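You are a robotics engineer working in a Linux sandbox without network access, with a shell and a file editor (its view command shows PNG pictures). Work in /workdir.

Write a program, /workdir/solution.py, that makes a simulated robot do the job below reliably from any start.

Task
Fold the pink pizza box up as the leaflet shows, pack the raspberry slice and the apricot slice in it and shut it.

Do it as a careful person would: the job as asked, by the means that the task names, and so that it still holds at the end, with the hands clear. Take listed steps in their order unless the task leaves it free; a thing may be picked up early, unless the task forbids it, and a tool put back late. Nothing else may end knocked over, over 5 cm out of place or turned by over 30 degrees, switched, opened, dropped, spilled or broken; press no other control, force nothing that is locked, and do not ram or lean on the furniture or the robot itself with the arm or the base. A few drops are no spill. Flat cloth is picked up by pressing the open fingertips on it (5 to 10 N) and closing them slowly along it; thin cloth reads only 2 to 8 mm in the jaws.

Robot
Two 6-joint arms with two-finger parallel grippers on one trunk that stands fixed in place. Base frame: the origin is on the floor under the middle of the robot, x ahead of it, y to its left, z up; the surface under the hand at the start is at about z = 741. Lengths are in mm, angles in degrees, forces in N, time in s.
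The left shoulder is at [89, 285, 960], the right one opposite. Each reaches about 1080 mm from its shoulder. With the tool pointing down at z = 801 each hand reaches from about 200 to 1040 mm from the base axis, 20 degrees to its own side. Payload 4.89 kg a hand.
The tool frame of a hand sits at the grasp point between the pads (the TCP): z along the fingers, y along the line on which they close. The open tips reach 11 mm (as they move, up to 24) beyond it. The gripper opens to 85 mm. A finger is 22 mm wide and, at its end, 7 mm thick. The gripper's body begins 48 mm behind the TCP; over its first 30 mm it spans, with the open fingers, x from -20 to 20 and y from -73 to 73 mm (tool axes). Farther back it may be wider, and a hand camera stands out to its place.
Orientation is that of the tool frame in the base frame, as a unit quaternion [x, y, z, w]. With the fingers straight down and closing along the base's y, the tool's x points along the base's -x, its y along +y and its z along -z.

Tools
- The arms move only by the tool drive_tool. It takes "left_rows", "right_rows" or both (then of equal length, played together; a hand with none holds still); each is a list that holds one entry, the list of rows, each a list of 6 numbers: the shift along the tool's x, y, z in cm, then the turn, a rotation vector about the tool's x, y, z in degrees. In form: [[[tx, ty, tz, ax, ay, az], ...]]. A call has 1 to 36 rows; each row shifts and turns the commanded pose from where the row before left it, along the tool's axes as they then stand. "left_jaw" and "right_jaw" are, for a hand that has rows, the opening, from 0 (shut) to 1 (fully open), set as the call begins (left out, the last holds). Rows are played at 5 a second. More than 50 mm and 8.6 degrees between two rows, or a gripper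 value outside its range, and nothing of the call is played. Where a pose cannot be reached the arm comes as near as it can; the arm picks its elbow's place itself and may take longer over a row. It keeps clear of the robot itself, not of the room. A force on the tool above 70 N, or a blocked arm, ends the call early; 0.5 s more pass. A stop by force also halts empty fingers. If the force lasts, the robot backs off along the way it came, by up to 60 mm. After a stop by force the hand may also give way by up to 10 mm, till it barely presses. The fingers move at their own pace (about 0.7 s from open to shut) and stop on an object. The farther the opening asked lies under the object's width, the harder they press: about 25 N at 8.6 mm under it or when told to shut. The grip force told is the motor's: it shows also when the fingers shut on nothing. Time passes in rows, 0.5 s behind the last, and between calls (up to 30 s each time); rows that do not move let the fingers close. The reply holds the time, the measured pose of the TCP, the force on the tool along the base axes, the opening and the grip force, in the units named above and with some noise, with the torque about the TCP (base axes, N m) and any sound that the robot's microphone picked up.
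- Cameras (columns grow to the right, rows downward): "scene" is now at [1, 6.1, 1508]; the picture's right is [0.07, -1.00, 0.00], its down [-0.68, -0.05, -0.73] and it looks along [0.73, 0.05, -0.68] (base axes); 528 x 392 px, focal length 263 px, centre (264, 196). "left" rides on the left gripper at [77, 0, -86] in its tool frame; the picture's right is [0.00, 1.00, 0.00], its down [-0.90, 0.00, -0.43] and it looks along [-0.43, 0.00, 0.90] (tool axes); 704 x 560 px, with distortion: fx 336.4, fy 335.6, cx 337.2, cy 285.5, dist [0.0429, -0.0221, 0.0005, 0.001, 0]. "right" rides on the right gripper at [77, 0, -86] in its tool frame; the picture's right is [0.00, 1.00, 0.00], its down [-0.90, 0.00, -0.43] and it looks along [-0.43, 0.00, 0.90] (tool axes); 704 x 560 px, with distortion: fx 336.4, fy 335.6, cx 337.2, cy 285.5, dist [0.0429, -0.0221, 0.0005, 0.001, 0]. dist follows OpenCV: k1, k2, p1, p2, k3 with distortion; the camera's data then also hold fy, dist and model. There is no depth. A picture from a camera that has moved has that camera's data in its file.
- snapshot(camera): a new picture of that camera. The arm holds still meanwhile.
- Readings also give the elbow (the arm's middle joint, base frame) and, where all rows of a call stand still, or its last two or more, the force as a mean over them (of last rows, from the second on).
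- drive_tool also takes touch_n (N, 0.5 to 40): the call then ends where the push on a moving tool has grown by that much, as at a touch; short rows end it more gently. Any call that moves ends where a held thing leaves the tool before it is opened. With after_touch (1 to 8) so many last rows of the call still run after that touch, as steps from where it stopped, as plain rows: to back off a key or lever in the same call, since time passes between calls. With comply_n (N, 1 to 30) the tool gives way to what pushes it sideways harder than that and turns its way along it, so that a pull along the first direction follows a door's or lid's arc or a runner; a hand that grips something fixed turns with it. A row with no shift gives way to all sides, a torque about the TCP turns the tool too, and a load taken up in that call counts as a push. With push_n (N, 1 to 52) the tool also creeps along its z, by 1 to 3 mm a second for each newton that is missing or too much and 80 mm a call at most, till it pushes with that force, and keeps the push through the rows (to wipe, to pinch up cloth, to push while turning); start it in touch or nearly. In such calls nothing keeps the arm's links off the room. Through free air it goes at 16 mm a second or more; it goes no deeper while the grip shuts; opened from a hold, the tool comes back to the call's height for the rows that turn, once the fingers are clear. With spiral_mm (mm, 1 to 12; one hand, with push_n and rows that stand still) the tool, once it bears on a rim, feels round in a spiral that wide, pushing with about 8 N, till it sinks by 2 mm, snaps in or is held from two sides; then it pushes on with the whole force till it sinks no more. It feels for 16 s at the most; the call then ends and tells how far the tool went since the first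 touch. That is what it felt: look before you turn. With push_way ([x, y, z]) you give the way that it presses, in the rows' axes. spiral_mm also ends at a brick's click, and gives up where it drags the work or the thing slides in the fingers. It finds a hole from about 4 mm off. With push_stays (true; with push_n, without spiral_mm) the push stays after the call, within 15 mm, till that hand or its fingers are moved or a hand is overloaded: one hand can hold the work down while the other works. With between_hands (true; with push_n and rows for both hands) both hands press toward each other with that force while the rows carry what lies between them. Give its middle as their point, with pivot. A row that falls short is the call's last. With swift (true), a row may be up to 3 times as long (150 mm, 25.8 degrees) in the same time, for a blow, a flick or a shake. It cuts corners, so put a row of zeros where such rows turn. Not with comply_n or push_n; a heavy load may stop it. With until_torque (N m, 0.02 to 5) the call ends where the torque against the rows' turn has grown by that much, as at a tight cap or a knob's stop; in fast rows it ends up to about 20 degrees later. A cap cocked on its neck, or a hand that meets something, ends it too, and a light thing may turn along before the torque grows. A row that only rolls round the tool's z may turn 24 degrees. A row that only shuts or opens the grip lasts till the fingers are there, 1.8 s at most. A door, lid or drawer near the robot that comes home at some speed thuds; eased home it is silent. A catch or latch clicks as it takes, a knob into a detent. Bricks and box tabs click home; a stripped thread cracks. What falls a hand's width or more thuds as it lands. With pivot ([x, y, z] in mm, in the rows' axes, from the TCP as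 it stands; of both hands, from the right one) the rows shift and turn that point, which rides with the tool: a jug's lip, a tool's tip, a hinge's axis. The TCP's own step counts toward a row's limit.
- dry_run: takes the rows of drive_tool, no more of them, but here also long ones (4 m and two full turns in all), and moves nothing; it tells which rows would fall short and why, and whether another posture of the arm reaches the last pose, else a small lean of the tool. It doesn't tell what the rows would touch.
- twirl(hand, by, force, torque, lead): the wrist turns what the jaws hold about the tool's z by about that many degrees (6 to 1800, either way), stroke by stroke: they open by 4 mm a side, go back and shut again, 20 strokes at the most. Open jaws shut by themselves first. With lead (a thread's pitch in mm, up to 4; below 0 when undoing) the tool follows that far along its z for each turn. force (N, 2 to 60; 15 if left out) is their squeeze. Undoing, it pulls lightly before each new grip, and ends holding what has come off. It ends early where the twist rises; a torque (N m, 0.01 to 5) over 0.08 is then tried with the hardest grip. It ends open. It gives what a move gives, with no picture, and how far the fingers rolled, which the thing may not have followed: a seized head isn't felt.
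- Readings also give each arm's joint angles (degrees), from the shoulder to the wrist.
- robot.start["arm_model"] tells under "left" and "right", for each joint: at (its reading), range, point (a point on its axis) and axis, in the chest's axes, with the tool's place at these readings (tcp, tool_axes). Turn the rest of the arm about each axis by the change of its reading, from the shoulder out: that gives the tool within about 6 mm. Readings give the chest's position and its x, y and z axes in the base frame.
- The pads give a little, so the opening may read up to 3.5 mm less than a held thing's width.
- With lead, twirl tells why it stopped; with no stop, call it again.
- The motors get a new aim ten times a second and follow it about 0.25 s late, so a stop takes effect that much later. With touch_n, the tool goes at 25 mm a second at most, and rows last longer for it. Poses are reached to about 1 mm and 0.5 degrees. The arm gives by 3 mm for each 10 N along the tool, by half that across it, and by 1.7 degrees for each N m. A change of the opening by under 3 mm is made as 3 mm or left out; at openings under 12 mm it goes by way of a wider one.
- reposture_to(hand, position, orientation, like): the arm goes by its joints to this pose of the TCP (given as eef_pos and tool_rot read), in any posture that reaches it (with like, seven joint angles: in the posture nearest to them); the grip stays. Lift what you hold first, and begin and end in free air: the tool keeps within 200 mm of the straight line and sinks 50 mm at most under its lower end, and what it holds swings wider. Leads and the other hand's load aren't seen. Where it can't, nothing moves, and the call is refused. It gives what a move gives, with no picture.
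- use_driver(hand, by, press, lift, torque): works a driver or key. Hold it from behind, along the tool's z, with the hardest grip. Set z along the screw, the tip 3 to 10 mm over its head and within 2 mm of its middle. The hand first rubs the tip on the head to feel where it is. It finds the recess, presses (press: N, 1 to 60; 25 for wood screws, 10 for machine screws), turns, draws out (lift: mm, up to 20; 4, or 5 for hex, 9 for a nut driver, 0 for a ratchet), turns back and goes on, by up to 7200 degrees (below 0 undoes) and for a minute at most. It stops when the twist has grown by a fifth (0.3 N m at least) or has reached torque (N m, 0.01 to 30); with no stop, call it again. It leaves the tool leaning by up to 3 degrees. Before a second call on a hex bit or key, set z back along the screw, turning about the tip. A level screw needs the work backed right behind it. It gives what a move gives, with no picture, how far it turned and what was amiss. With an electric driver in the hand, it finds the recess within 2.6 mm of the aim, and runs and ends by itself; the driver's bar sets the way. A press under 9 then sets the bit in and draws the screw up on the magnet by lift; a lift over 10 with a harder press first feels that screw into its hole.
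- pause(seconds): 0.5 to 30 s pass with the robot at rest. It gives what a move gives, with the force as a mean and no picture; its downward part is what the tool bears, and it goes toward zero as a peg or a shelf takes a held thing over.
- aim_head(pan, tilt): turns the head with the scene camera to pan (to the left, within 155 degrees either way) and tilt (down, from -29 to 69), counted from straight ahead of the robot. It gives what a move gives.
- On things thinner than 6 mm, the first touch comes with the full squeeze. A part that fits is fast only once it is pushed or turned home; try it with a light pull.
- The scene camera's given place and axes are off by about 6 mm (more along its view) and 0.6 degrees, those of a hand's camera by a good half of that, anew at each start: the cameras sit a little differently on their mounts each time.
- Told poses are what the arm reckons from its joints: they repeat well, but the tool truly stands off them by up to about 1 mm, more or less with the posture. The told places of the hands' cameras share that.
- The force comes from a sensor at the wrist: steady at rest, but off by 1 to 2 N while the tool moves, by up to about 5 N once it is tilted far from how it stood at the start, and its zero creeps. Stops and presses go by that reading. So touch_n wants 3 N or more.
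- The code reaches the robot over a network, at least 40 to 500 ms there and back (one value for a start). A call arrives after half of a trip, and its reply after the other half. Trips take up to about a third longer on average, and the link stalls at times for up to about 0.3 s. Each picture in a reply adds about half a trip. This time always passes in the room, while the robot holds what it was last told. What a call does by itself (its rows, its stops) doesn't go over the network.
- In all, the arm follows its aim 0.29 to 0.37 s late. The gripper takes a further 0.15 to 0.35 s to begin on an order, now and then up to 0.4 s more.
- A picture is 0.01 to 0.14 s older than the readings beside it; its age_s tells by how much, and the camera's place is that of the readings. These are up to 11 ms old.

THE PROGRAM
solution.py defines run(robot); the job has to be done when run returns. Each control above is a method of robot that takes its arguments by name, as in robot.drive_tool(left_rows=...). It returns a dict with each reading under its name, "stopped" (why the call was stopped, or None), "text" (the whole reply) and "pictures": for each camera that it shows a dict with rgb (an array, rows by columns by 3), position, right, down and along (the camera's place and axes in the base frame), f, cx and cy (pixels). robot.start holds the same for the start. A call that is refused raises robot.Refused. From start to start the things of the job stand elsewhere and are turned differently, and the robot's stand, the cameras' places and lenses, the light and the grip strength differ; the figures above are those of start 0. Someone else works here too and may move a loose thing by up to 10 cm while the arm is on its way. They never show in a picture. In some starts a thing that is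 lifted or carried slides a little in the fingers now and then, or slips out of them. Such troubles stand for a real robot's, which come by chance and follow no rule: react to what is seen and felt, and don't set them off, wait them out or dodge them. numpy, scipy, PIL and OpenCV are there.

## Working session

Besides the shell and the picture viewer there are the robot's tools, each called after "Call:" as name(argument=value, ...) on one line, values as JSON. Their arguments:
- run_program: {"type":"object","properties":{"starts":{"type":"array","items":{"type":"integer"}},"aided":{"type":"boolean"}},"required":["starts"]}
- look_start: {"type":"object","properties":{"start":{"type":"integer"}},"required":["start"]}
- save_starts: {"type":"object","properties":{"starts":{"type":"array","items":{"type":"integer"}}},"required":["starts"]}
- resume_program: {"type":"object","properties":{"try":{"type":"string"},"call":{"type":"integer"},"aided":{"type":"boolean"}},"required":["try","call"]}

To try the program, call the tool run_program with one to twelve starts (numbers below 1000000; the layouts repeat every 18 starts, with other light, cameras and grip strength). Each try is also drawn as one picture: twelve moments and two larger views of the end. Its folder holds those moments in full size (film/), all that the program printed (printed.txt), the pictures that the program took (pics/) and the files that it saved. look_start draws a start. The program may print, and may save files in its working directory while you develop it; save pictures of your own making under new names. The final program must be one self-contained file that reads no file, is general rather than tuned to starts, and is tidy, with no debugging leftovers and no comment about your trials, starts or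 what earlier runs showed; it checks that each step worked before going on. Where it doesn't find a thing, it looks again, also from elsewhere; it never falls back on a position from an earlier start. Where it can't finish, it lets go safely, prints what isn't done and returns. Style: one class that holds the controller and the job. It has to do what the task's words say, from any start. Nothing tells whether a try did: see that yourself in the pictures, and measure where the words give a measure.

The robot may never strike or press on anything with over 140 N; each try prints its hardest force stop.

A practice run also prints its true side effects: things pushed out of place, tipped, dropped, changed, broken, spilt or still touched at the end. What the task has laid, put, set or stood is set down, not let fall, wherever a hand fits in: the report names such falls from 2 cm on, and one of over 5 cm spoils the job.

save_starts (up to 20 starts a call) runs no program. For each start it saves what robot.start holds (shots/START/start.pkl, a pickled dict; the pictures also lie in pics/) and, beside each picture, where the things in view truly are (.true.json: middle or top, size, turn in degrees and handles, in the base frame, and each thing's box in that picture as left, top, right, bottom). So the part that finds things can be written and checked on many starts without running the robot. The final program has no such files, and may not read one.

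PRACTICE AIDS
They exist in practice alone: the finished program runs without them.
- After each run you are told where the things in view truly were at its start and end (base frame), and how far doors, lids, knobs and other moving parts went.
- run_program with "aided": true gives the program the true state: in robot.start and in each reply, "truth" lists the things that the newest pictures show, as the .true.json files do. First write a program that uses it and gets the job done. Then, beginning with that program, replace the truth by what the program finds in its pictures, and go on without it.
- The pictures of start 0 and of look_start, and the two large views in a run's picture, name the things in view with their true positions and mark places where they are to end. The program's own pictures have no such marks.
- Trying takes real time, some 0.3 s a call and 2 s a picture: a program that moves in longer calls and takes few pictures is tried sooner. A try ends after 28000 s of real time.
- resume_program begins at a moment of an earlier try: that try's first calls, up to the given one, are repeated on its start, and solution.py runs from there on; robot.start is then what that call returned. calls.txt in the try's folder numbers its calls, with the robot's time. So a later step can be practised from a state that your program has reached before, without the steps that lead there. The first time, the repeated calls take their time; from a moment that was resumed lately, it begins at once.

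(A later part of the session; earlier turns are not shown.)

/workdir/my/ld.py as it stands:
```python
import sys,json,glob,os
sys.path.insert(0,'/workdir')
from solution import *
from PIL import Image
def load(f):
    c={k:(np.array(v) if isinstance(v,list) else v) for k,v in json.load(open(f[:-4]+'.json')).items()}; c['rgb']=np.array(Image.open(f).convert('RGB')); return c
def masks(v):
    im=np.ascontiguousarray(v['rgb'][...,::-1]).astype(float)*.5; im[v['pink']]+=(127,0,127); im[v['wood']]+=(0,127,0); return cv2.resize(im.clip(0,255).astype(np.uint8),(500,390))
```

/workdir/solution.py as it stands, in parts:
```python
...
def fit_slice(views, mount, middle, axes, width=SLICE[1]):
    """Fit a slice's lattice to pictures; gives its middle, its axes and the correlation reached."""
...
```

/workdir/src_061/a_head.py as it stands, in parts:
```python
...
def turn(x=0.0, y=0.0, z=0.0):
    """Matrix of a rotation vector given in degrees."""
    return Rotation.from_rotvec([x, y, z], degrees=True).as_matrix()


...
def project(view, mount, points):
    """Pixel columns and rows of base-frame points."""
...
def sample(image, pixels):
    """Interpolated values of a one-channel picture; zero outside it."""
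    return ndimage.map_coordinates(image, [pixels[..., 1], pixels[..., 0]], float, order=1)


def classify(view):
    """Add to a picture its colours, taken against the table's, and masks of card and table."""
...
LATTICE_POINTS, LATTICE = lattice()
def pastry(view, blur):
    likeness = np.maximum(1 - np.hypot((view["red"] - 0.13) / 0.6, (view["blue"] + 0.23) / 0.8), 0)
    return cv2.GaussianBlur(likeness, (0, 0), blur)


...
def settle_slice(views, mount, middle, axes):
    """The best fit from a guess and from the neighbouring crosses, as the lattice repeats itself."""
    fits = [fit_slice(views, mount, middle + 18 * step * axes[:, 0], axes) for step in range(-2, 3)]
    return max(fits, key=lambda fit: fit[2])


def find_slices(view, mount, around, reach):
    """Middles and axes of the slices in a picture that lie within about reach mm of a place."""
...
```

View /workdir/my/a.png

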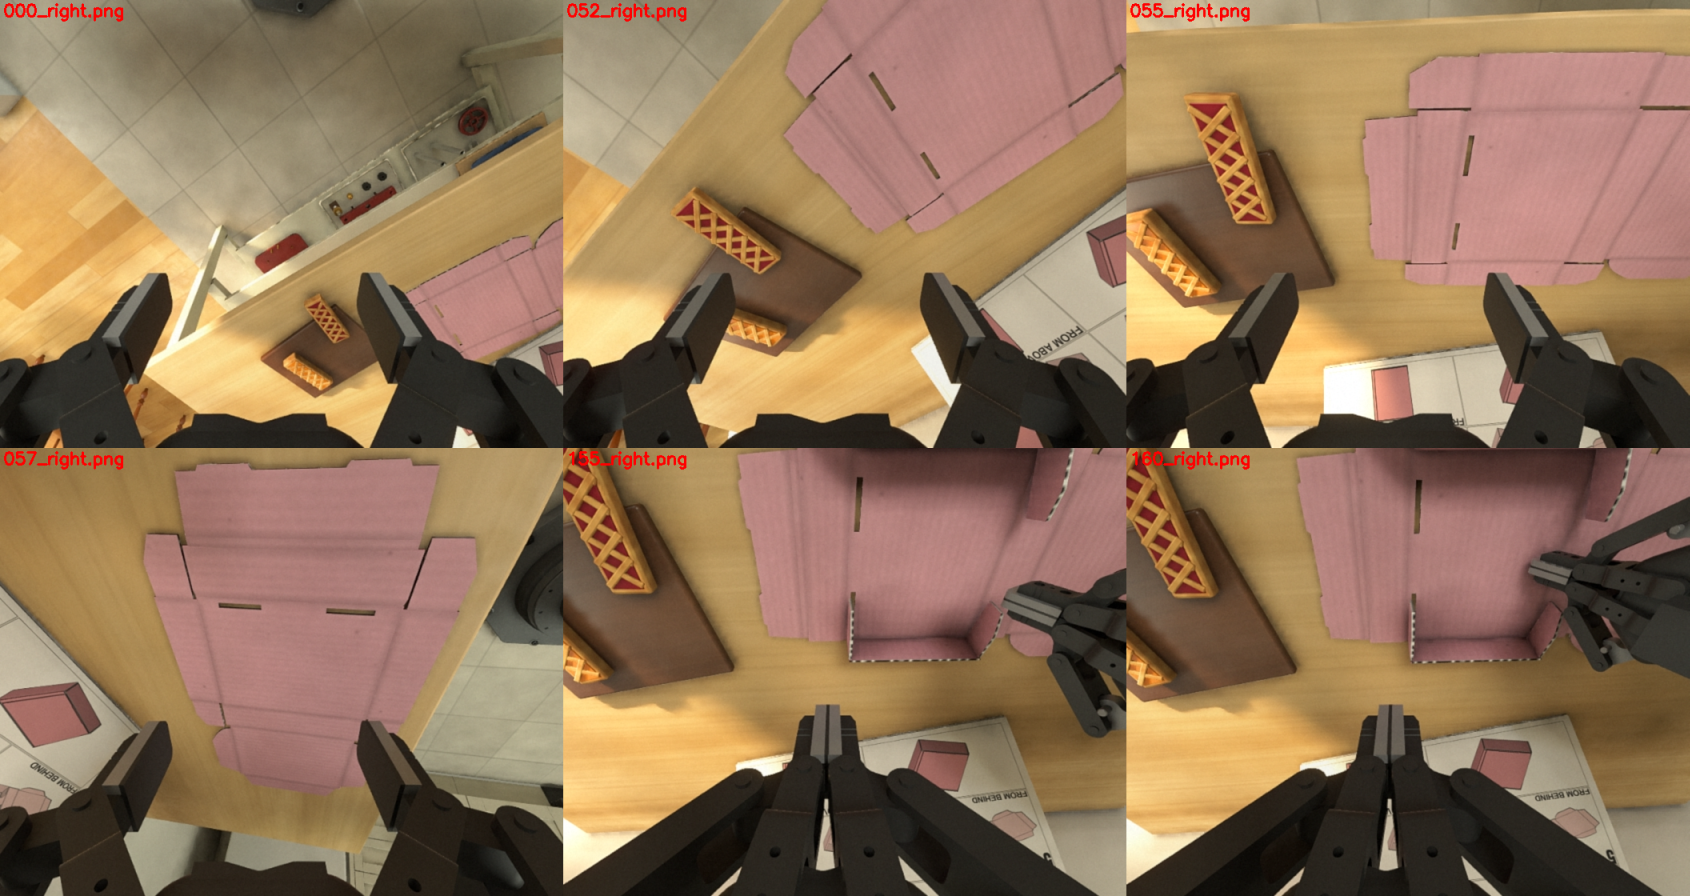

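```bash
cd /workdir; cat > my/pp.py <<'E'
import glob,cv2,numpy as np,os,sys
run,a,b=sys.argv[1],int(sys.argv[2]),int(sys.argv[3]); cols=int(sys.argv[4]) if len(sys.argv)>4 else 4
ps=sorted(glob.glob(f'/workdir/runs/{run}/pics/*.png'))[a:b or None]
t=[]; w=1600//cols
for p in ps:
    im=cv2.resize(cv2.imread(p),(w,w*560//704),interpolation=cv2.INTER_AREA); cv2.putText(im,os.path.basename(p)[:-4],(4,16),0,.5,(0,0,255),2); t.append(im)
while len(t)%cols: t.append(t[0]*0)
cv2.imwrite('/workdir/my/a.png',np.vstack([np.hstack(t[i:i+cols]) for i in range(0,len(t),cols)]))
E
python3 my/pp.py 062_start54003 -50 -42
```

```text
(no output)
```

View /workdir/my/a.png

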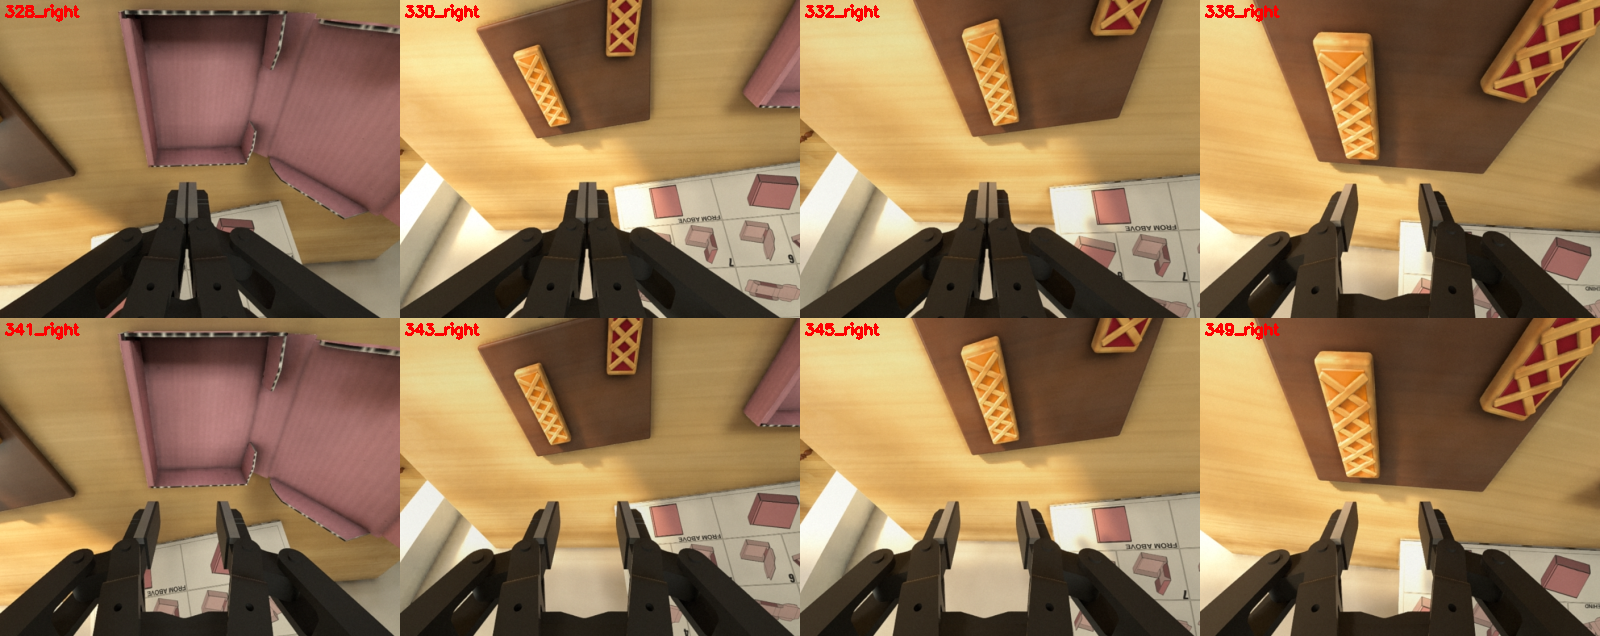

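```bash
cd /workdir/my; cat > t9.py <<'E'
from ld import *
np.set_printoptions(suppress=True,precision=1)
ps=sorted(glob.glob('/workdir/runs/062_start54003/pics/*.png'))[-50:-42]
t=[]
for p in ps:
    v=classify(load(p))
    m,a,s=settle_slice([v],np.zeros(6),np.array([978,-3,765.]),turn(z=48))
    print(os.path.basename(p),m,Rotation.from_matrix(a).as_euler('ZYX',degrees=True),round(s,2))
v=classify(load(ps[3])); m,a,s=settle_slice([v],np.zeros(6),np.array([978,-3,765.]),turn(z=48))
x,y=np.mgrid[-64:64:.25,-26:26:.25]; g=m+np.stack([x,y,0*x+7.3],-1)@a.T; px=project(v,np.zeros(6),g).astype(np.float32)
R=lambda im:cv2.remap(im,px,None,cv2.INTER_LINEAR)
G=lambda im,lo,hi:cv2.cvtColor((np.clip((im-lo)/(hi-lo),0,1)*255).astype(np.uint8),cv2.COLOR_GRAY2BGR)
L=np.zeros(x.shape,np.float32); z=cv2.resize(LATTICE,(int(23*6*.955),73*6)); L[37:37+z.shape[0],38:38+z.shape[1]]=z
cv2.imwrite('a.png',np.hstack([R(v['rgb'][...,::-1].copy()),G(R(pastry(v,1)),0,1),G(R(v['red']),-.3,.6),G(R(v['blue']),-.9,.3),G(R(v['light']),-1,.5),G(L,0,1)]))
pp=project(v,np.zeros(6),m+LATTICE_POINTS@a.T)
for k in('red','blue','light'): s=sample(v[k],pp); print(k,np.percentile(s[LATTICE>.9],[10,50,90]).round(2).tolist(),np.percentile(s[LATTICE<.1],[10,50,90]).round(2).tolist())
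E
python3 t9.py
```

```text
328_right.png [953.9 -29.7 765. ] [48.   0.   0.1] 0.5
330_right.png [984.3  -2.5 755.7] [49.3 -2.2 -5.4] 0.67
332_right.png [982.9  -0.7 757.7] [48.8 -1.6 -3.4] 0.67
336_right.png [981.7  -1.4 762. ] [48.4 -0.4 -5.4] 0.65
341_right.png [953.9 -29.7 765. ] [48.   0.   0.1] 0.5
343_right.png [983.8  -2.6 756.3] [49.1 -1.8 -5.4] 0.68
345_right.png [982.2  -1.  758.4] [48.8 -1.3 -3. ] 0.67
349_right.png [981.3  -1.3 762.1] [48.4 -0.3 -5. ] 0.65
red [-0.02, 0.09, 0.18] [0.17, 0.32, 0.39]
blue [-0.27, -0.14, -0.01] [-0.88, -0.64, -0.25]
light [-0.47, -0.05, 0.12] [-0.51, -0.28, -0.1]
```

View /workdir/my/a.png

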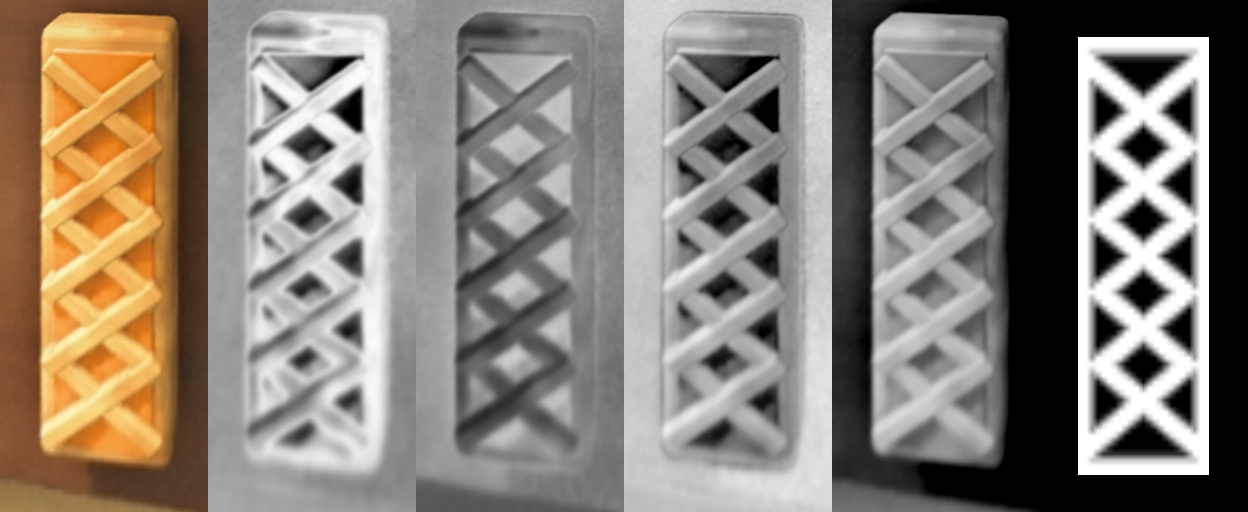

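```bash
cd /workdir/my; nproc; cat > t10.py <<'E'
import os; os.environ['OMP_NUM_THREADS']=os.environ['OPENBLAS_NUM_THREADS']='1'
from ld import *
import solution as S, pickle
from multiprocessing import Pool
cv2.setNumThreads(1)
F={'old':lambda v:np.maximum(1-np.hypot((v['red']-.13)/.6,(v['blue']+.23)/.8),0),
   'one':lambda v:np.maximum(1-np.hypot(np.maximum(v['red']-.13,0)/.6,np.minimum(v['blue']+.23,0)/.8),0),
   'red':lambda v:np.clip(1-(v['red']-.13)/.4,0,1),
   'red2':lambda v:np.clip(1-(v['red']-.1)/.5,0,1),
   'mix':lambda v:np.maximum(1-np.hypot(np.maximum(v['red']-.13,0)/.45,np.minimum(v['blue']+.23,0)/1.2),0),
   'red3':lambda v:np.clip(1-(v['red']-.15)/.3,0,1),
}
def cases():
    out=[]
    for f in sorted(glob.glob('/workdir/runs/04[24]_*/v*_right.pkl')+glob.glob('/workdir/runs/05[15]_*/v*_right.pkl')):
        d=pickle.load(open(f,'rb'))
        if d['angles']['back']<30: continue
        for n in('raspberry slice','apricot slice'):
            t=d['truth'].get(n)
            if not t: continue
            m,a=np.array(t['centre'],float),turn(z=t['yaw']); px=project(d['view'],d['mount'],m+LATTICE_POINTS@a.T)
            if (px>3).all() and (px<(700,400)).all(): out.append((f,n,m,a))
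    return out
def job(c):
    f,n,m,a=c
    if f.endswith('pkl'): d=pickle.load(open(f,'rb')); v=classify(d['view']); mt=d['mount']
    else: v=classify(load(f)); mt=np.zeros(6)
    r=[]
    for k,fn in F.items():
        S.pastry=lambda v,b:cv2.GaussianBlur(fn(v),(0,0),b)
        mm,aa,s=S.fit_slice([v],mt,m+(2,-2,2),a); r.append([s,*((mm-m)@a)])
    return r,np.linalg.norm(m-v['position'])
if __name__=='__main__':
    C=cases()+[(f'/workdir/runs/062_start54003/pics/{i}_right.png','sun',np.array([981,-2,762.]),turn(z=48)) for i in(330,332,336)]
    R=Pool(4).map(job,C); pickle.dump((C,R),open('t10.pkl','wb'))
    D=np.array([r[1] for r in R]); R=np.array([r[0] for r in R]); N=np.array([c[1][:3] for c in C]); ok=R[:,:,0].max(1)>.6
    np.set_printoptions(suppress=True,precision=2,linewidth=160)
    for n in('ras','apr','sun'):
        s=ok&(N==n); print(n,s.sum(),(N==n).sum())
        for i,k in enumerate(F): q=s&(D<230); print('  ',k,np.percentile(R[s,i,0],[0,2,10,50]),np.median(R[q,i,1:],0),np.percentile(abs(R[q,i,1:]),90,axis=0) if q.any() else '')
E
time python3 t10.py 2>&1 | grep -v Warn
```

```text
2
ras 176 176
   old [0.76 0.79 0.83 0.92] [0.33 0.16 1.97] [1.64 1.01 3.15]
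   one [0.76 0.82 0.88 0.95] [-0.15  0.19  2.24] [2.   1.03 3.33]
   red [0.79 0.84 0.89 0.95] [-0.24  0.18  2.55] [2.14 1.08 3.59]
   red2 [0.78 0.83 0.89 0.95] [-0.3   0.19  2.51] [2.16 1.08 3.57]
   mix [0.78 0.83 0.89 0.95] [-0.3   0.18  2.47] [2.09 1.07 3.52]
   red3 [0.8  0.84 0.9  0.95] [-0.17  0.18  2.66] [2.14 1.09 3.73]
apr 177 177
   old [0.59 0.73 0.85 0.91] [-0.58  0.24  1.51] [1.81 1.04 2.97]
   one [0.69 0.85 0.88 0.93] [-0.67  0.13  1.67] [2.27 1.13 3.45]
   red [0.68 0.85 0.9  0.93] [-0.8   0.12  1.99] [2.3  1.16 3.42]
   red2 [0.63 0.82 0.89 0.93] [-0.84  0.13  2.07] [2.36 1.17 3.52]
   mix [0.69 0.85 0.89 0.93] [-0.67  0.1   1.75] [2.34 1.11 3.32]
   red3 [0.71 0.86 0.9  0.94] [-0.76  0.11  1.88] [2.22 1.15 3.3 ]
sun 3 3
   old [0.65 0.65 0.65 0.67] [ 1.57 -0.3  -2.15] [2.09 0.47 3.91]
   one [0.78 0.78 0.79 0.8 ] [-1.59  0.68  1.67] [1.87 0.79 1.75]
   red [0.79 0.79 0.79 0.8 ] [-1.68  0.76  1.81] [2.1  0.85 1.95]
   red2 [0.78 0.78 0.78 0.8 ] [-1.71  0.76  1.85] [2.18 0.83 2.06]
   mix [0.78 0.78 0.78 0.8 ] [-1.6   0.71  1.68] [1.91 0.81 1.7 ]
   red3 [0.78 0.78 0.79 0.8 ] [-1.63  0.76  1.73] [2.   0.85 1.79]
real	0m49.352s
user	1m28.681s
sys	0m1.259s
```

```bash
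cd /workdir/my; ls ../shots/1100/pics; cat > t11.py <<'E'
from t10 import *
def cases():
    out=[]
    for f in sorted(glob.glob('/workdir/shots/*/pics/*_right.png')+glob.glob('/workdir/shots/*/pics/*_left.png')):
        T=json.load(open(f[:-4]+'.true.json')); T=T if isinstance(T,list) else T['things']; v=load(f)
        for t in T:
            if t['name'].endswith('slice'):
                m,a=np.array(t['centre'],float),turn(z=t['yaw']); px=project(v,np.zeros(6),m+LATTICE_POINTS@a.T)
                if (px>8).all() and (px<(696,550)).all() and (sample(v['rgb'][...,0],px)>70).all(): out.append((f,t['name'],m,a))
    return out
def job2(c):
    f,n,m,a=c; v=classify(load(f)); r=[]
    for k,fn in F.items():
        S.pastry=lambda v,b:cv2.GaussianBlur(fn(v),(0,0),min(b,1.5))
        r.append(max(S.fit_slice([v],np.zeros(6),m+a@(d,0,0),a)[2] for d in(-5,0,5)))
    return r
if __name__=='__main__':
    C=cases(); R=np.array(Pool(2).map(job2,C)); N=np.array([c[1][:3] for c in C]); np.set_printoptions(suppress=True,precision=2,linewidth=160)
    for n in('ras','apr'):
        s=(N==n)&(R.max(1)>.55); print(n,s.sum(),(N==n).sum())
        for i,k in enumerate(F): print('  ',k,np.percentile(R[s,i],[0,2,5,10,50]))
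    for i in np.argsort(R[:,4])[:8]: print(C[i][0][15:],C[i][1],R[i])
E
time python3 t11.py 2>&1 | tail -30
```

```text
000_left.json
000_left.png
000_left.true.json
000_right.json
000_right.png
000_right.true.json
000_scene.json
000_scene.png
000_scene.true.json
ras 60 62
   old [0.25 0.51 0.59 0.67 0.82]
   one [0.26 0.46 0.6  0.66 0.84]
   red [0.26 0.47 0.6  0.69 0.86]
   red2 [0.22 0.44 0.57 0.68 0.85]
   mix [0.26 0.47 0.6  0.68 0.86]
   red3 [0.29 0.49 0.61 0.69 0.86]
apr 79 86
   old [0.18 0.48 0.56 0.58 0.74]
   one [0.26 0.39 0.54 0.59 0.76]
   red [0.24 0.42 0.58 0.62 0.76]
   red2 [0.25 0.41 0.58 0.61 0.75]
   mix [0.25 0.41 0.58 0.61 0.76]
   red3 [0.19 0.43 0.58 0.63 0.77]
1150/pics/000_left.png apricot slice [0.34 0.22 0.22 0.31 0.22 0.22]
1156/pics/000_right.png apricot slice [0.74 0.26 0.24 0.25 0.25 0.19]
1107/pics/000_right.png raspberry slice [0.68 0.26 0.26 0.22 0.26 0.29]
1148/pics/000_right.png apricot slice [0.74 0.29 0.29 0.28 0.29 0.31]
1000/pics/000_left.png apricot slice [0.18 0.3  0.32 0.32 0.31 0.32]
1143/pics/000_left.png raspberry slice [0.38 0.37 0.37 0.37 0.37 0.38]
1116/pics/000_left.png apricot slice [0.36 0.38 0.39 0.37 0.39 0.43]
1157/pics/000_right.png raspberry slice [0.59 0.44 0.44 0.42 0.44 0.46]
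real	1m3.407s
user	1m53.732s
sys	0m0.881s
```

```bash
cd /workdir; python3 my/pp.py 062_start54001 -31 -3 7; cp my/a.png my/b.png;  python3 my/pp.py 062_start2053 -25 -3 8; cp my/a.png my/c.png; python3 my/pp.py 062_start2055 -23 -3 8; cp my/a.png my/d.png; python3 my/pp.py 062_start2056 -20 -4 8; python3 -c "
import cv2,numpy as np
cv2.imwrite('my/a.png',np.vstack([cv2.imread(f'my/{k}.png') for k in 'cda']))"
```

```text
(no output)
```

View /workdir/my/b.png

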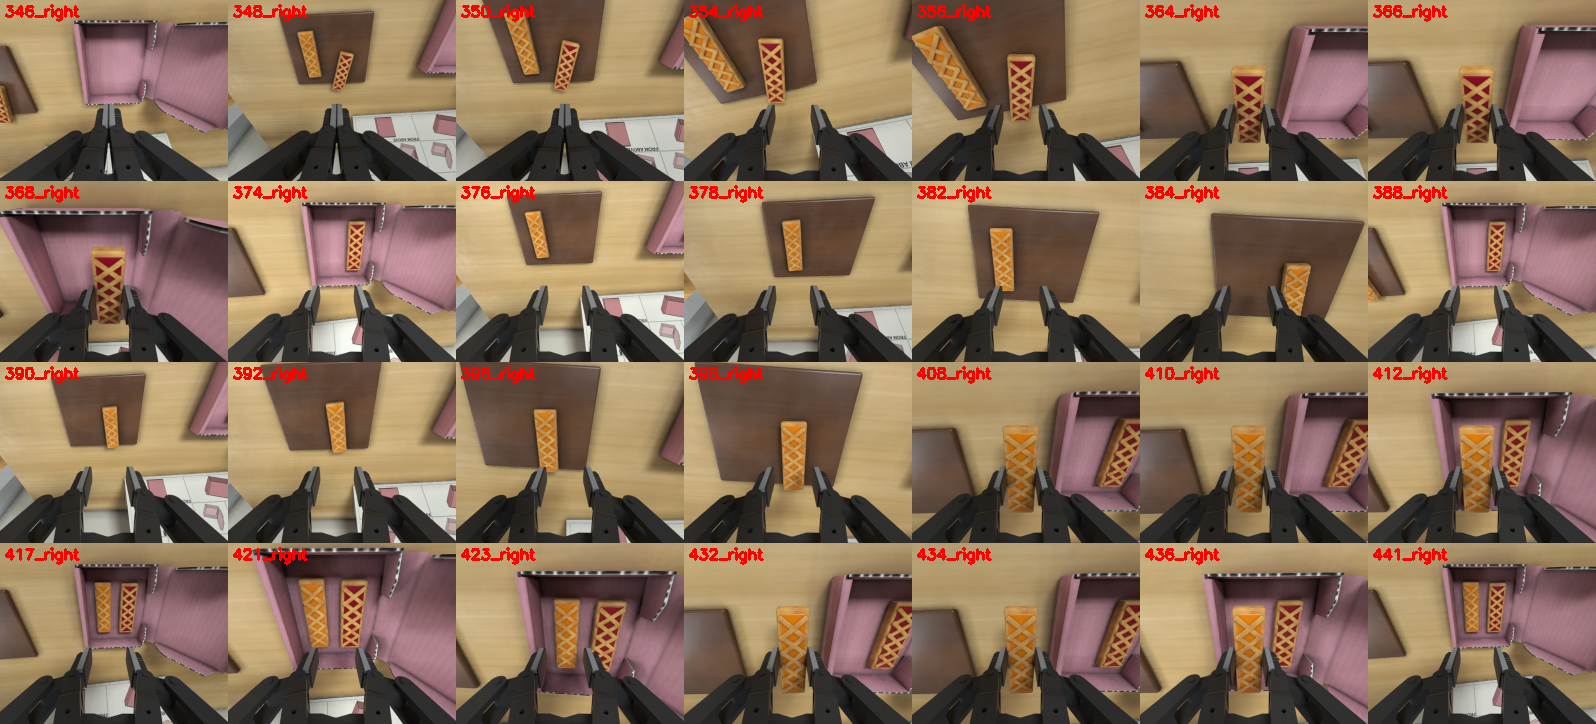

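View /workdir/my/a.png

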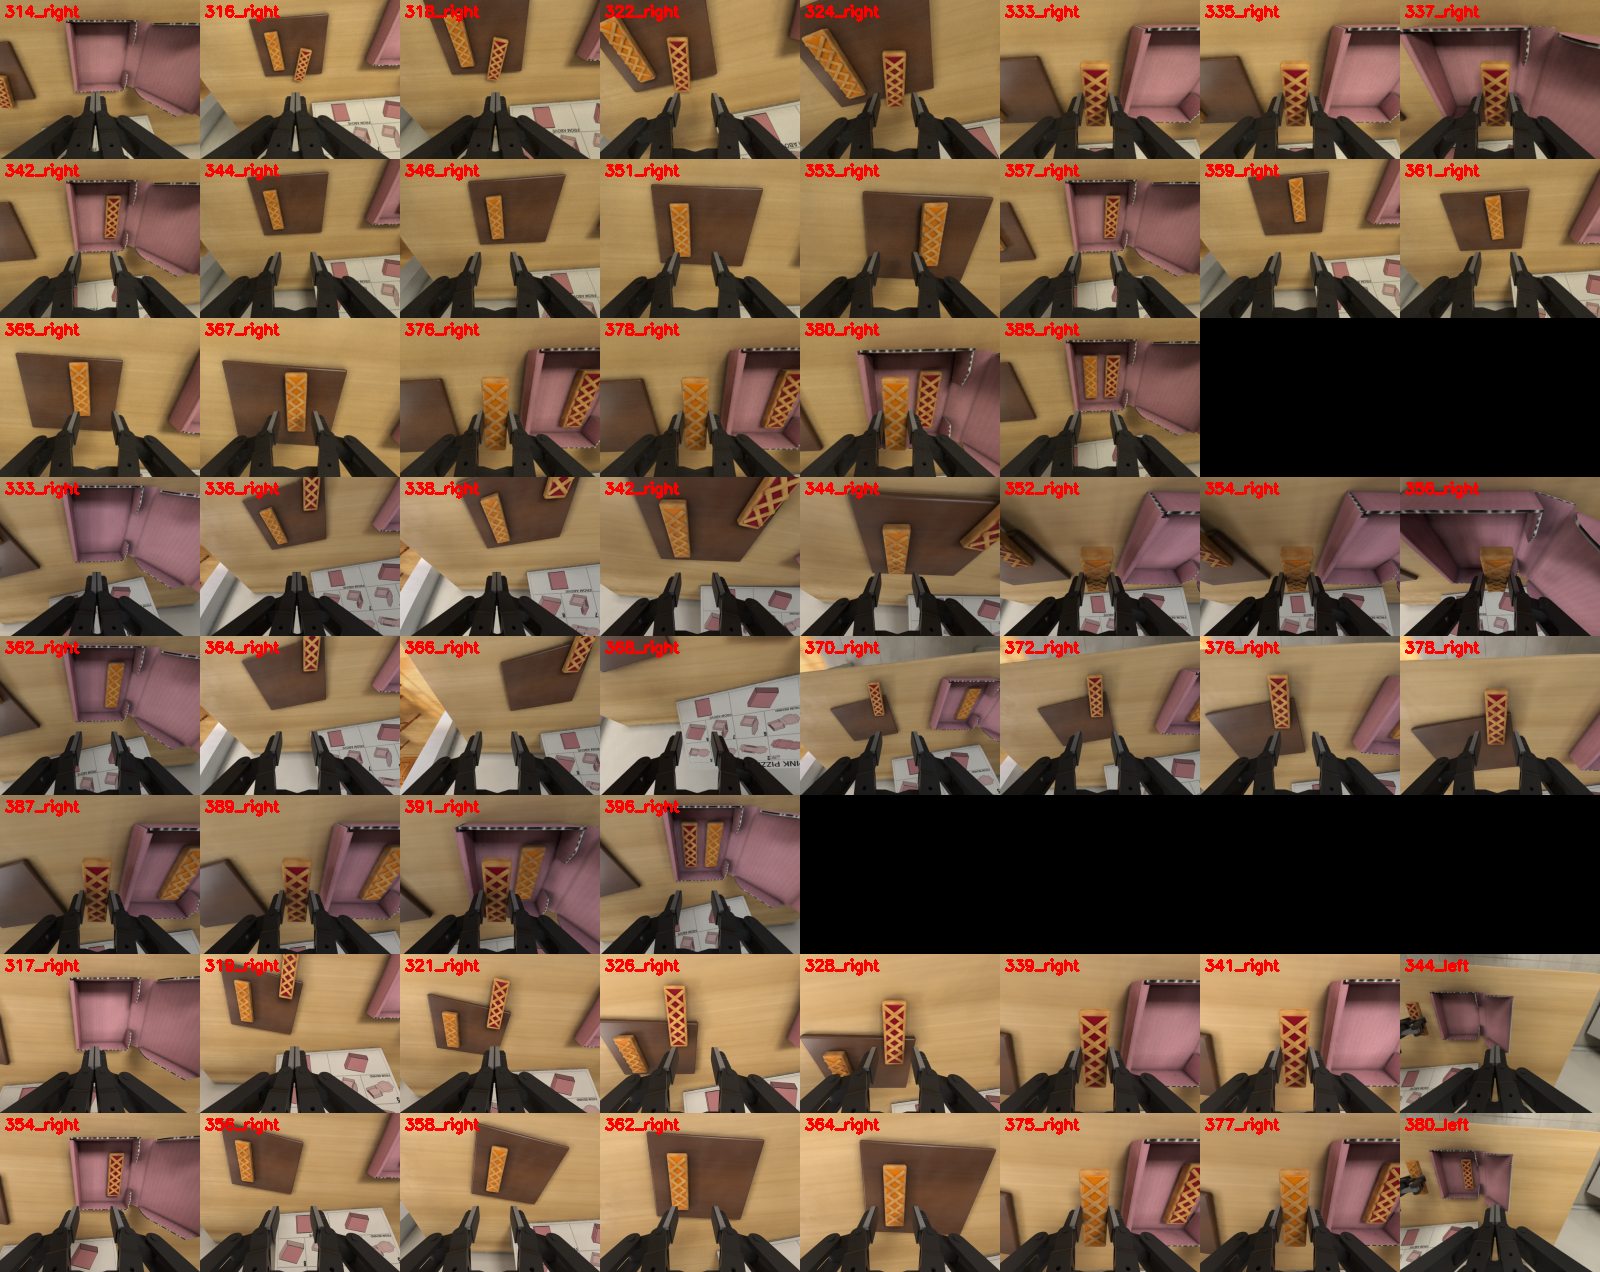

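```bash
cd /workdir/my; python3 - <<'E'
s=open('t10.py').read()
a=s.index("   'one'"); b=s.index("}\ndef cases")
s=s[:a]+"""   'red':lambda v:np.clip(1-(v['red']-.13)/.4,0,1),
   'r0':lambda v:np.clip((.53-v['red'])/.4,0,1.4),
   'rb':lambda v:np.clip((.75-v['red']+.3*v['blue'])/.55,0,1.4),
   'rb1':lambda v:np.clip((.75-v['red']+.3*v['blue'])/.55,0,1.15),
   'rb5':lambda v:np.clip((.9-v['red']+.5*v['blue'])/.65,0,1.2),
   'rb5b':lambda v:np.clip((.9-v['red']+.5*v['blue'])/.65,0,1.0),
"""+s[b:]
open('t10.py','w').write(s)
E
python3 t10.py 2>&1 | grep -v Warn;  python3 t11.py 2>&1 | tail -30
```

```text
ras 176 176
   old [0.76 0.79 0.83 0.92] [0.33 0.16 1.97] [1.64 1.01 3.15]
   red [0.79 0.84 0.89 0.95] [-0.24  0.18  2.55] [2.14 1.08 3.59]
   r0 [0.76 0.79 0.86 0.95] [-0.25  0.17  2.57] [2.16 1.13 3.77]
   rb [0.58 0.73 0.84 0.94] [-0.04  0.18  2.05] [2.23 1.12 3.74]
   rb1 [0.62 0.76 0.86 0.94] [-0.09  0.22  2.2 ] [2.18 1.08 3.66]
   rb5 [0.46 0.67 0.83 0.93] [0.03 0.18 1.88] [2.44 1.15 3.92]
   rb5b [0.53 0.71 0.86 0.93] [0.07 0.17 1.74] [2.21 1.12 3.67]
apr 177 177
   old [0.59 0.73 0.85 0.91] [-0.58  0.24  1.51] [1.81 1.04 2.97]
   red [0.68 0.85 0.9  0.93] [-0.8   0.12  1.99] [2.3  1.16 3.42]
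   r0 [0.46 0.7  0.87 0.92] [-0.85  0.24  2.14] [2.36 1.23 3.52]
   rb [0.51 0.77 0.88 0.93] [-0.83  0.2   2.03] [2.57 1.14 3.67]
   rb1 [0.62 0.83 0.89 0.93] [-0.8   0.13  1.98] [2.6  1.16 3.67]
   rb5 [0.61 0.83 0.88 0.93] [-0.83  0.17  2.01] [2.59 1.17 3.75]
   rb5b [0.7  0.85 0.89 0.94] [-0.73  0.13  1.9 ] [2.41 1.13 3.59]
sun 3 3
   old [0.65 0.65 0.65 0.67] [ 1.57 -0.3  -2.15] [2.09 0.47 3.91]
   red [0.79 0.79 0.79 0.8 ] [-1.68  0.76  1.81] [2.1  0.85 1.95]
   r0 [0.73 0.73 0.74 0.74] [-1.67  0.66  1.68] [2.28 0.66 2.07]
   rb [0.76 0.76 0.76 0.77] [-1.8   0.66  1.89] [2.28 0.7  2.12]
   rb1 [0.78 0.78 0.79 0.8 ] [-1.77  0.72  1.96] [2.19 0.77 2.11]
   rb5 [0.78 0.79 0.79 0.8 ] [-1.81  0.7   2.01] [2.2  0.75 2.12]
   rb5b [0.79 0.79 0.79 0.81] [-1.71  0.66  1.86] [1.89 0.77 2.06]
ras 60 62
   old [0.25 0.51 0.59 0.67 0.82]
   red [0.26 0.47 0.6  0.69 0.86]
   r0 [0.18 0.41 0.53 0.66 0.85]
   rb [0.15 0.36 0.44 0.57 0.84]
   rb1 [0.18 0.35 0.53 0.59 0.84]
   rb5 [0.15 0.29 0.46 0.52 0.83]
   rb5b [0.27 0.39 0.49 0.55 0.84]
apr 79 86
   old [0.18 0.48 0.56 0.58 0.74]
   red [0.24 0.42 0.58 0.62 0.76]
   r0 [0.23 0.41 0.57 0.6  0.75]
   rb [0.22 0.41 0.52 0.56 0.76]
   rb1 [0.26 0.41 0.52 0.56 0.76]
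   rb5 [0.26 0.41 0.5  0.55 0.75]
   rb5b [0.26 0.36 0.5  0.56 0.77]
1107/pics/000_right.png raspberry slice [0.68 0.26 0.18 0.15 0.18 0.15 0.27]
1156/pics/000_right.png apricot slice [0.74 0.24 0.23 0.22 0.26 0.26 0.26]
1143/pics/000_left.png raspberry slice [0.38 0.37 0.38 0.35 0.31 0.45 0.31]
1157/pics/000_right.png raspberry slice [0.59 0.44 0.4  0.35 0.31 0.34 0.39]
1116/pics/000_left.png apricot slice [0.36 0.39 0.36 0.34 0.34 0.33 0.37]
1148/pics/000_right.png apricot slice [0.74 0.29 0.29 0.36 0.35 0.37 0.27]
1150/pics/000_left.png apricot slice [0.34 0.22 0.29 0.31 0.36 0.37 0.17]
1000/pics/000_left.png apricot slice [0.18 0.32 0.32 0.38 0.38 0.28 0.26]
```

```bash
cd /workdir/my; cat > t12.py <<'E'
from t10 import *
import t11,time
def use(k): S.pastry=lambda v,b:cv2.GaussianBlur(F[k](v),(0,0),b)
def job3(f):
    d=pickle.load(open(f,'rb')); v=classify(d['view']); p=np.array(v['position']); al=np.array(v['along'])-.3*np.array(v['down'])
    c=p+al*(d['box'][2]+20-p[2])/al[2]; out=[]
    for k in('old','red'):
        use(k); t=time.process_time(); fs=S.find_slices(v,d['mount'],c,230); t=time.process_time()-t
        T=[np.array(d['truth'][n]['centre']) for n in('raspberry slice','apricot slice')]
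        out.append(([round(min(np.linalg.norm(m-x) for x in T)) for m,a in fs if 0<m[2]-d['box'][2]<65 and a[2,2]>.7],t))
    return out
if __name__=='__main__':
    for f,n,m,a in t11.cases():
        if f[15:19] in('1107','1156','1148','1157') and 'right' in f:
            v=classify(load(f)); use('old'); m1,a1,s1=max((S.fit_slice([v],np.zeros(6),m+a@(d,0,0),a) for d in(-5,0,5)),key=lambda r:r[2]); use('red'); print(f[15:19],n,((m1-m)@a).round(),round(s1,2),round(S.fit_slice([v],np.zeros(6),m1,a1)[2],2))
    fs=[]
    for f in sorted(glob.glob('/workdir/runs/044_*/v*_right.pkl')+glob.glob('/workdir/runs/05[15]_*/v*_right.pkl')):
        d=pickle.load(open(f,'rb'))
        if d['angles']['back']>30 and d['view']['position'][2]-d['box'][2]>215: fs.append(f)
    R=Pool(2).map(job3,fs); print(len(fs))
    for i in(0,1): e=np.concatenate([r[i][0] for r in R]); print((e<10).sum(),(e>=10).sum(),np.mean([r[i][1] for r in R]),np.max([r[i][1] for r in R]))
    for f,r in zip(fs,R):
        if len(r[0][0])!=len(r[1][0]) or max(r[0][0]+r[1][0]+[0])>=10: print(f[14:],r[0][0],r[1][0])
E
time python3 t12.py 2>&1 | tail -50
```

```text
1107 raspberry slice [ 4. -1. -8.] 0.68 0.36
1107 apricot slice [-6.  2. -9.] 0.31 0.69
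1148 apricot slice [-3. -1.  2.] 0.74 0.35
1156 apricot slice [2. 4. 2.] 0.74 0.25
1157 raspberry slice [  6.  16. -17.] 0.42 0.34
1157 apricot slice [ 4. -0. -1.] 0.72 0.72
146
156 9 0.8969947415205483 4.468064618
158 8 1.0065207468356168 3.9018255699999997
044_start30/v045_right.pkl [8] [11]
044_start38/v048_right.pkl [] [5]
044_start38/v049_right.pkl [7] [10]
044_start40/v054_right.pkl [18] [3]
044_start43/v045_right.pkl [19] [2]
044_start47/v052_right.pkl [20] [1]
044_start50/v046_right.pkl [20] [1]
044_start50/v050_right.pkl [19] [1]
044_start51/v049_right.pkl [8] [13]
044_start51/v050_right.pkl [1, 5] [1, 10]
044_start51/v055_right.pkl [4] [10]
051_start117/v061_right.pkl [4] [20]
051_start117/v069_right.pkl [4] [20]
055_start2017/v054_right.pkl [4] [19]
055_start2020/v054_right.pkl [18] [3]
055_start2023/v044_right.pkl [19] [2]
055_start2024/v045_right.pkl [1, 40] [1, 1]
055_start2027/v053_right.pkl [19] [2]
real	2m44.903s
user	4m44.782s
sys	0m2.099s
```

```bash
cd /workdir/my; cat > t13.py <<'E'
from t12 import *
G=lambda im,lo,hi:cv2.cvtColor((np.clip((im-lo)/(hi-lo),0,1)*255).astype(np.uint8),cv2.COLOR_GRAY2BGR)
rows=[]
for f,n,m,a in t11.cases():
    if (f[15:19],n[:3]) in(('1107','ras'),('1156','apr'),('1148','apr')) and 'right' in f:
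        v=classify(load(f)); x,y=np.mgrid[-70:70:.5,-35:35:.5]; px=project(v,np.zeros(6),m+np.stack([x,y,0*x+7.3],-1)@a.T).astype(np.float32)
        R=lambda im:cv2.remap(im,px,None,cv2.INTER_LINEAR); im=v['rgb'][...,::-1].copy()
        rows.append(np.hstack([cv2.resize(im,(352,280)),R(im),G(R(F['old'](v)),0,1),G(R(F['red'](v)),0,1)]))
ex=[cv2.resize(pickle.load(open('/workdir/runs/'+f,'rb'))['view']['rgb'][...,::-1].copy(),(352,280)) for f in('051_start117/v061_right.pkl','055_start2017/v054_right.pkl','044_start51/v049_right.pkl')]
cv2.imwrite('a.png',np.hstack([np.vstack(rows),np.vstack(ex)]))
E
python3 t13.py
```

```text
(no output)
```

View /workdir/my/a.png

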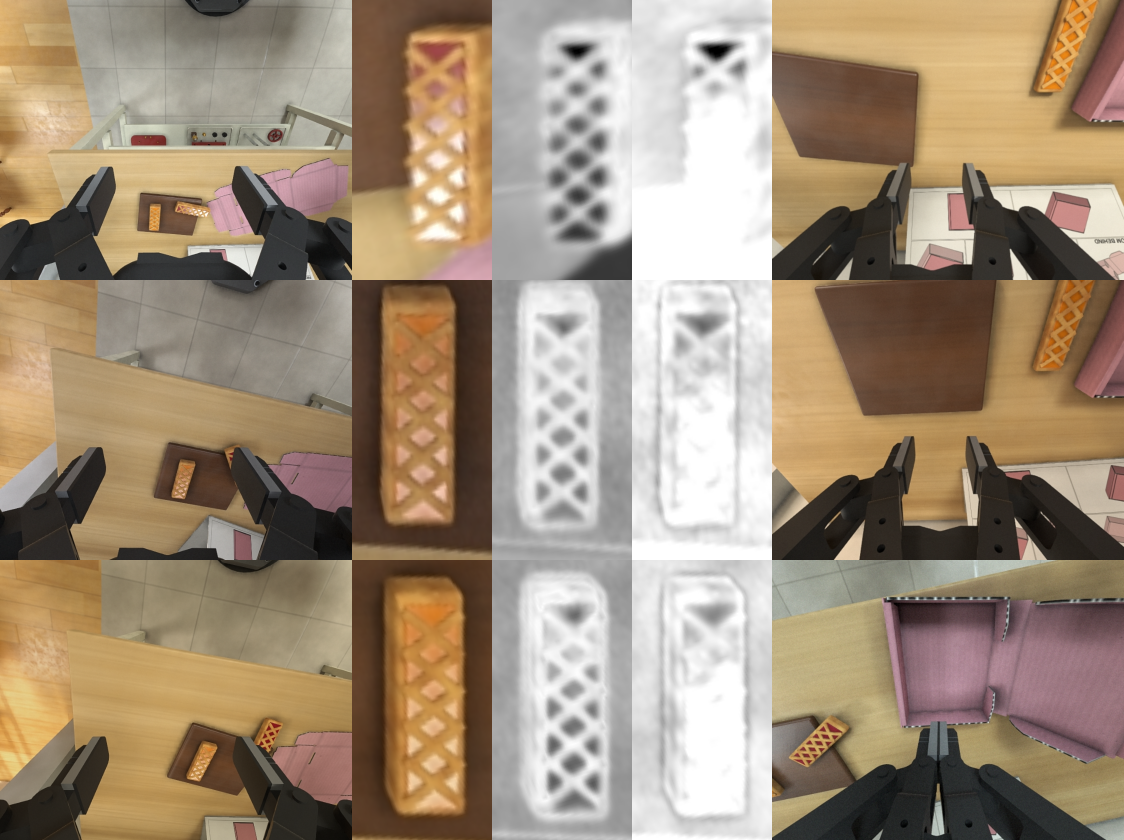

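```bash
cd /workdir/my; python3 - <<'E'
s=open('t10.py').read()
a=s.index("   'r0'"); b=s.index("}\ndef cases")
s=s[:a]+"""   'A':lambda v:np.maximum(1-np.hypot(np.maximum(v['red']-.13,0)/.4,(v['blue']+.2)/.9),0),
   'B':lambda v:np.maximum(1-np.hypot(np.maximum(v['red']-.13,0)/.4,np.maximum(abs(v['blue']+.18)-.15,0)/.7),0),
   'C':lambda v:np.maximum(1-np.hypot(np.maximum(v['red']-.13,0)/.4,(v['blue']+.15)/1.1),0),
   'D':lambda v:np.maximum(1-np.hypot(np.maximum(v['red']-.13,0)/.4,np.maximum(v['blue']+.1,0)/.6),0),
   'E':lambda v:np.maximum(1-np.hypot(np.maximum(v['red']-.1,0)/.45,(v['blue']+.2)/1.),0),
"""+s[b:]
open('t10.py','w').write(s)
E
sed -i 's/np.argsort(R\[:,4\])\[:8\]/np.argsort(R[:,1])[:9]/' t11.py
python3 t10.py 2>&1 | grep -v Warn;  python3 t11.py 2>&1 | tail -30
```

```text
ras 176 176
   old [0.76 0.79 0.83 0.92] [0.33 0.16 1.97] [1.64 1.01 3.15]
   red [0.79 0.84 0.89 0.95] [-0.24  0.18  2.55] [2.14 1.08 3.59]
   A [0.84 0.85 0.87 0.94] [0.16 0.17 2.34] [1.93 1.03 3.57]
   B [0.83 0.84 0.88 0.95] [0.13 0.18 2.36] [2.07 1.06 3.64]
   C [0.84 0.85 0.89 0.95] [0.07 0.17 2.27] [1.96 1.05 3.52]
   D [0.82 0.83 0.85 0.94] [0.19 0.17 2.37] [1.99 1.07 3.61]
   E [0.84 0.84 0.88 0.94] [0.09 0.18 2.36] [1.97 1.04 3.57]
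apr 177 177
   old [0.59 0.73 0.85 0.91] [-0.58  0.24  1.51] [1.81 1.04 2.97]
   red [0.68 0.85 0.9  0.93] [-0.8   0.12  1.99] [2.3  1.16 3.42]
   A [0.71 0.77 0.88 0.93] [-0.7  0.2  1.8] [2.09 1.1  3.34]
   B [0.72 0.78 0.88 0.93] [-0.66  0.19  1.65] [2.15 1.09 3.26]
   C [0.73 0.8  0.89 0.93] [-0.71  0.17  1.86] [2.2  1.1  3.39]
   D [0.56 0.65 0.87 0.91] [-0.77  0.26  2.07] [1.87 1.11 3.29]
   E [0.72 0.78 0.88 0.93] [-0.68  0.18  1.82] [2.1  1.09 3.34]
sun 3 3
   old [0.65 0.65 0.65 0.67] [ 1.57 -0.3  -2.15] [2.09 0.47 3.91]
   red [0.79 0.79 0.79 0.8 ] [-1.68  0.76  1.81] [2.1  0.85 1.95]
   A [0.77 0.77 0.77 0.77] [-0.44  0.4   0.35] [0.48 0.58 0.98]
   B [0.77 0.77 0.77 0.79] [-0.93  0.48  0.96] [1.15 0.62 1.21]
   C [0.78 0.78 0.78 0.8 ] [-1.03  0.55  1.11] [1.27 0.68 1.31]
   D [0.76 0.76 0.76 0.76] [-0.28  0.35  0.31] [0.39 0.49 0.82]
   E [0.77 0.77 0.77 0.78] [-0.75  0.49  0.79] [0.91 0.64 1.14]
ras 60 62
   old [0.25 0.51 0.59 0.67 0.82]
   red [0.26 0.47 0.6  0.69 0.86]
   A [0.41 0.65 0.67 0.72 0.85]
   B [0.42 0.62 0.66 0.7  0.85]
   C [0.46 0.63 0.67 0.72 0.86]
   D [0.34 0.63 0.66 0.72 0.85]
   E [0.44 0.64 0.66 0.72 0.85]
apr 80 86
   old [0.18 0.48 0.55 0.58 0.74]
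   red [0.24 0.41 0.56 0.62 0.76]
   A [0.38 0.53 0.56 0.61 0.76]
   B [0.46 0.48 0.56 0.59 0.75]
   C [0.5  0.52 0.55 0.58 0.76]
   D [0.23 0.52 0.57 0.61 0.76]
   E [0.43 0.54 0.56 0.61 0.76]
1150/pics/000_left.png apricot slice [0.34 0.22 0.38 0.3  0.31 0.35 0.36]
1156/pics/000_right.png apricot slice [0.74 0.24 0.72 0.58 0.58 0.74 0.67]
1107/pics/000_right.png raspberry slice [0.68 0.26 0.68 0.65 0.63 0.72 0.66]
1148/pics/000_right.png apricot slice [0.74 0.29 0.69 0.47 0.54 0.69 0.61]
1000/pics/000_left.png apricot slice [0.18 0.32 0.34 0.28 0.34 0.22 0.36]
1143/pics/000_left.png raspberry slice [0.38 0.37 0.39 0.43 0.42 0.38 0.42]
1116/pics/000_left.png apricot slice [0.36 0.39 0.39 0.38 0.37 0.38 0.4 ]
1157/pics/000_right.png raspberry slice [0.59 0.44 0.65 0.62 0.63 0.64 0.64]
1145/pics/000_left.png apricot slice [0.34 0.48 0.39 0.42 0.44 0.36 0.39]
```

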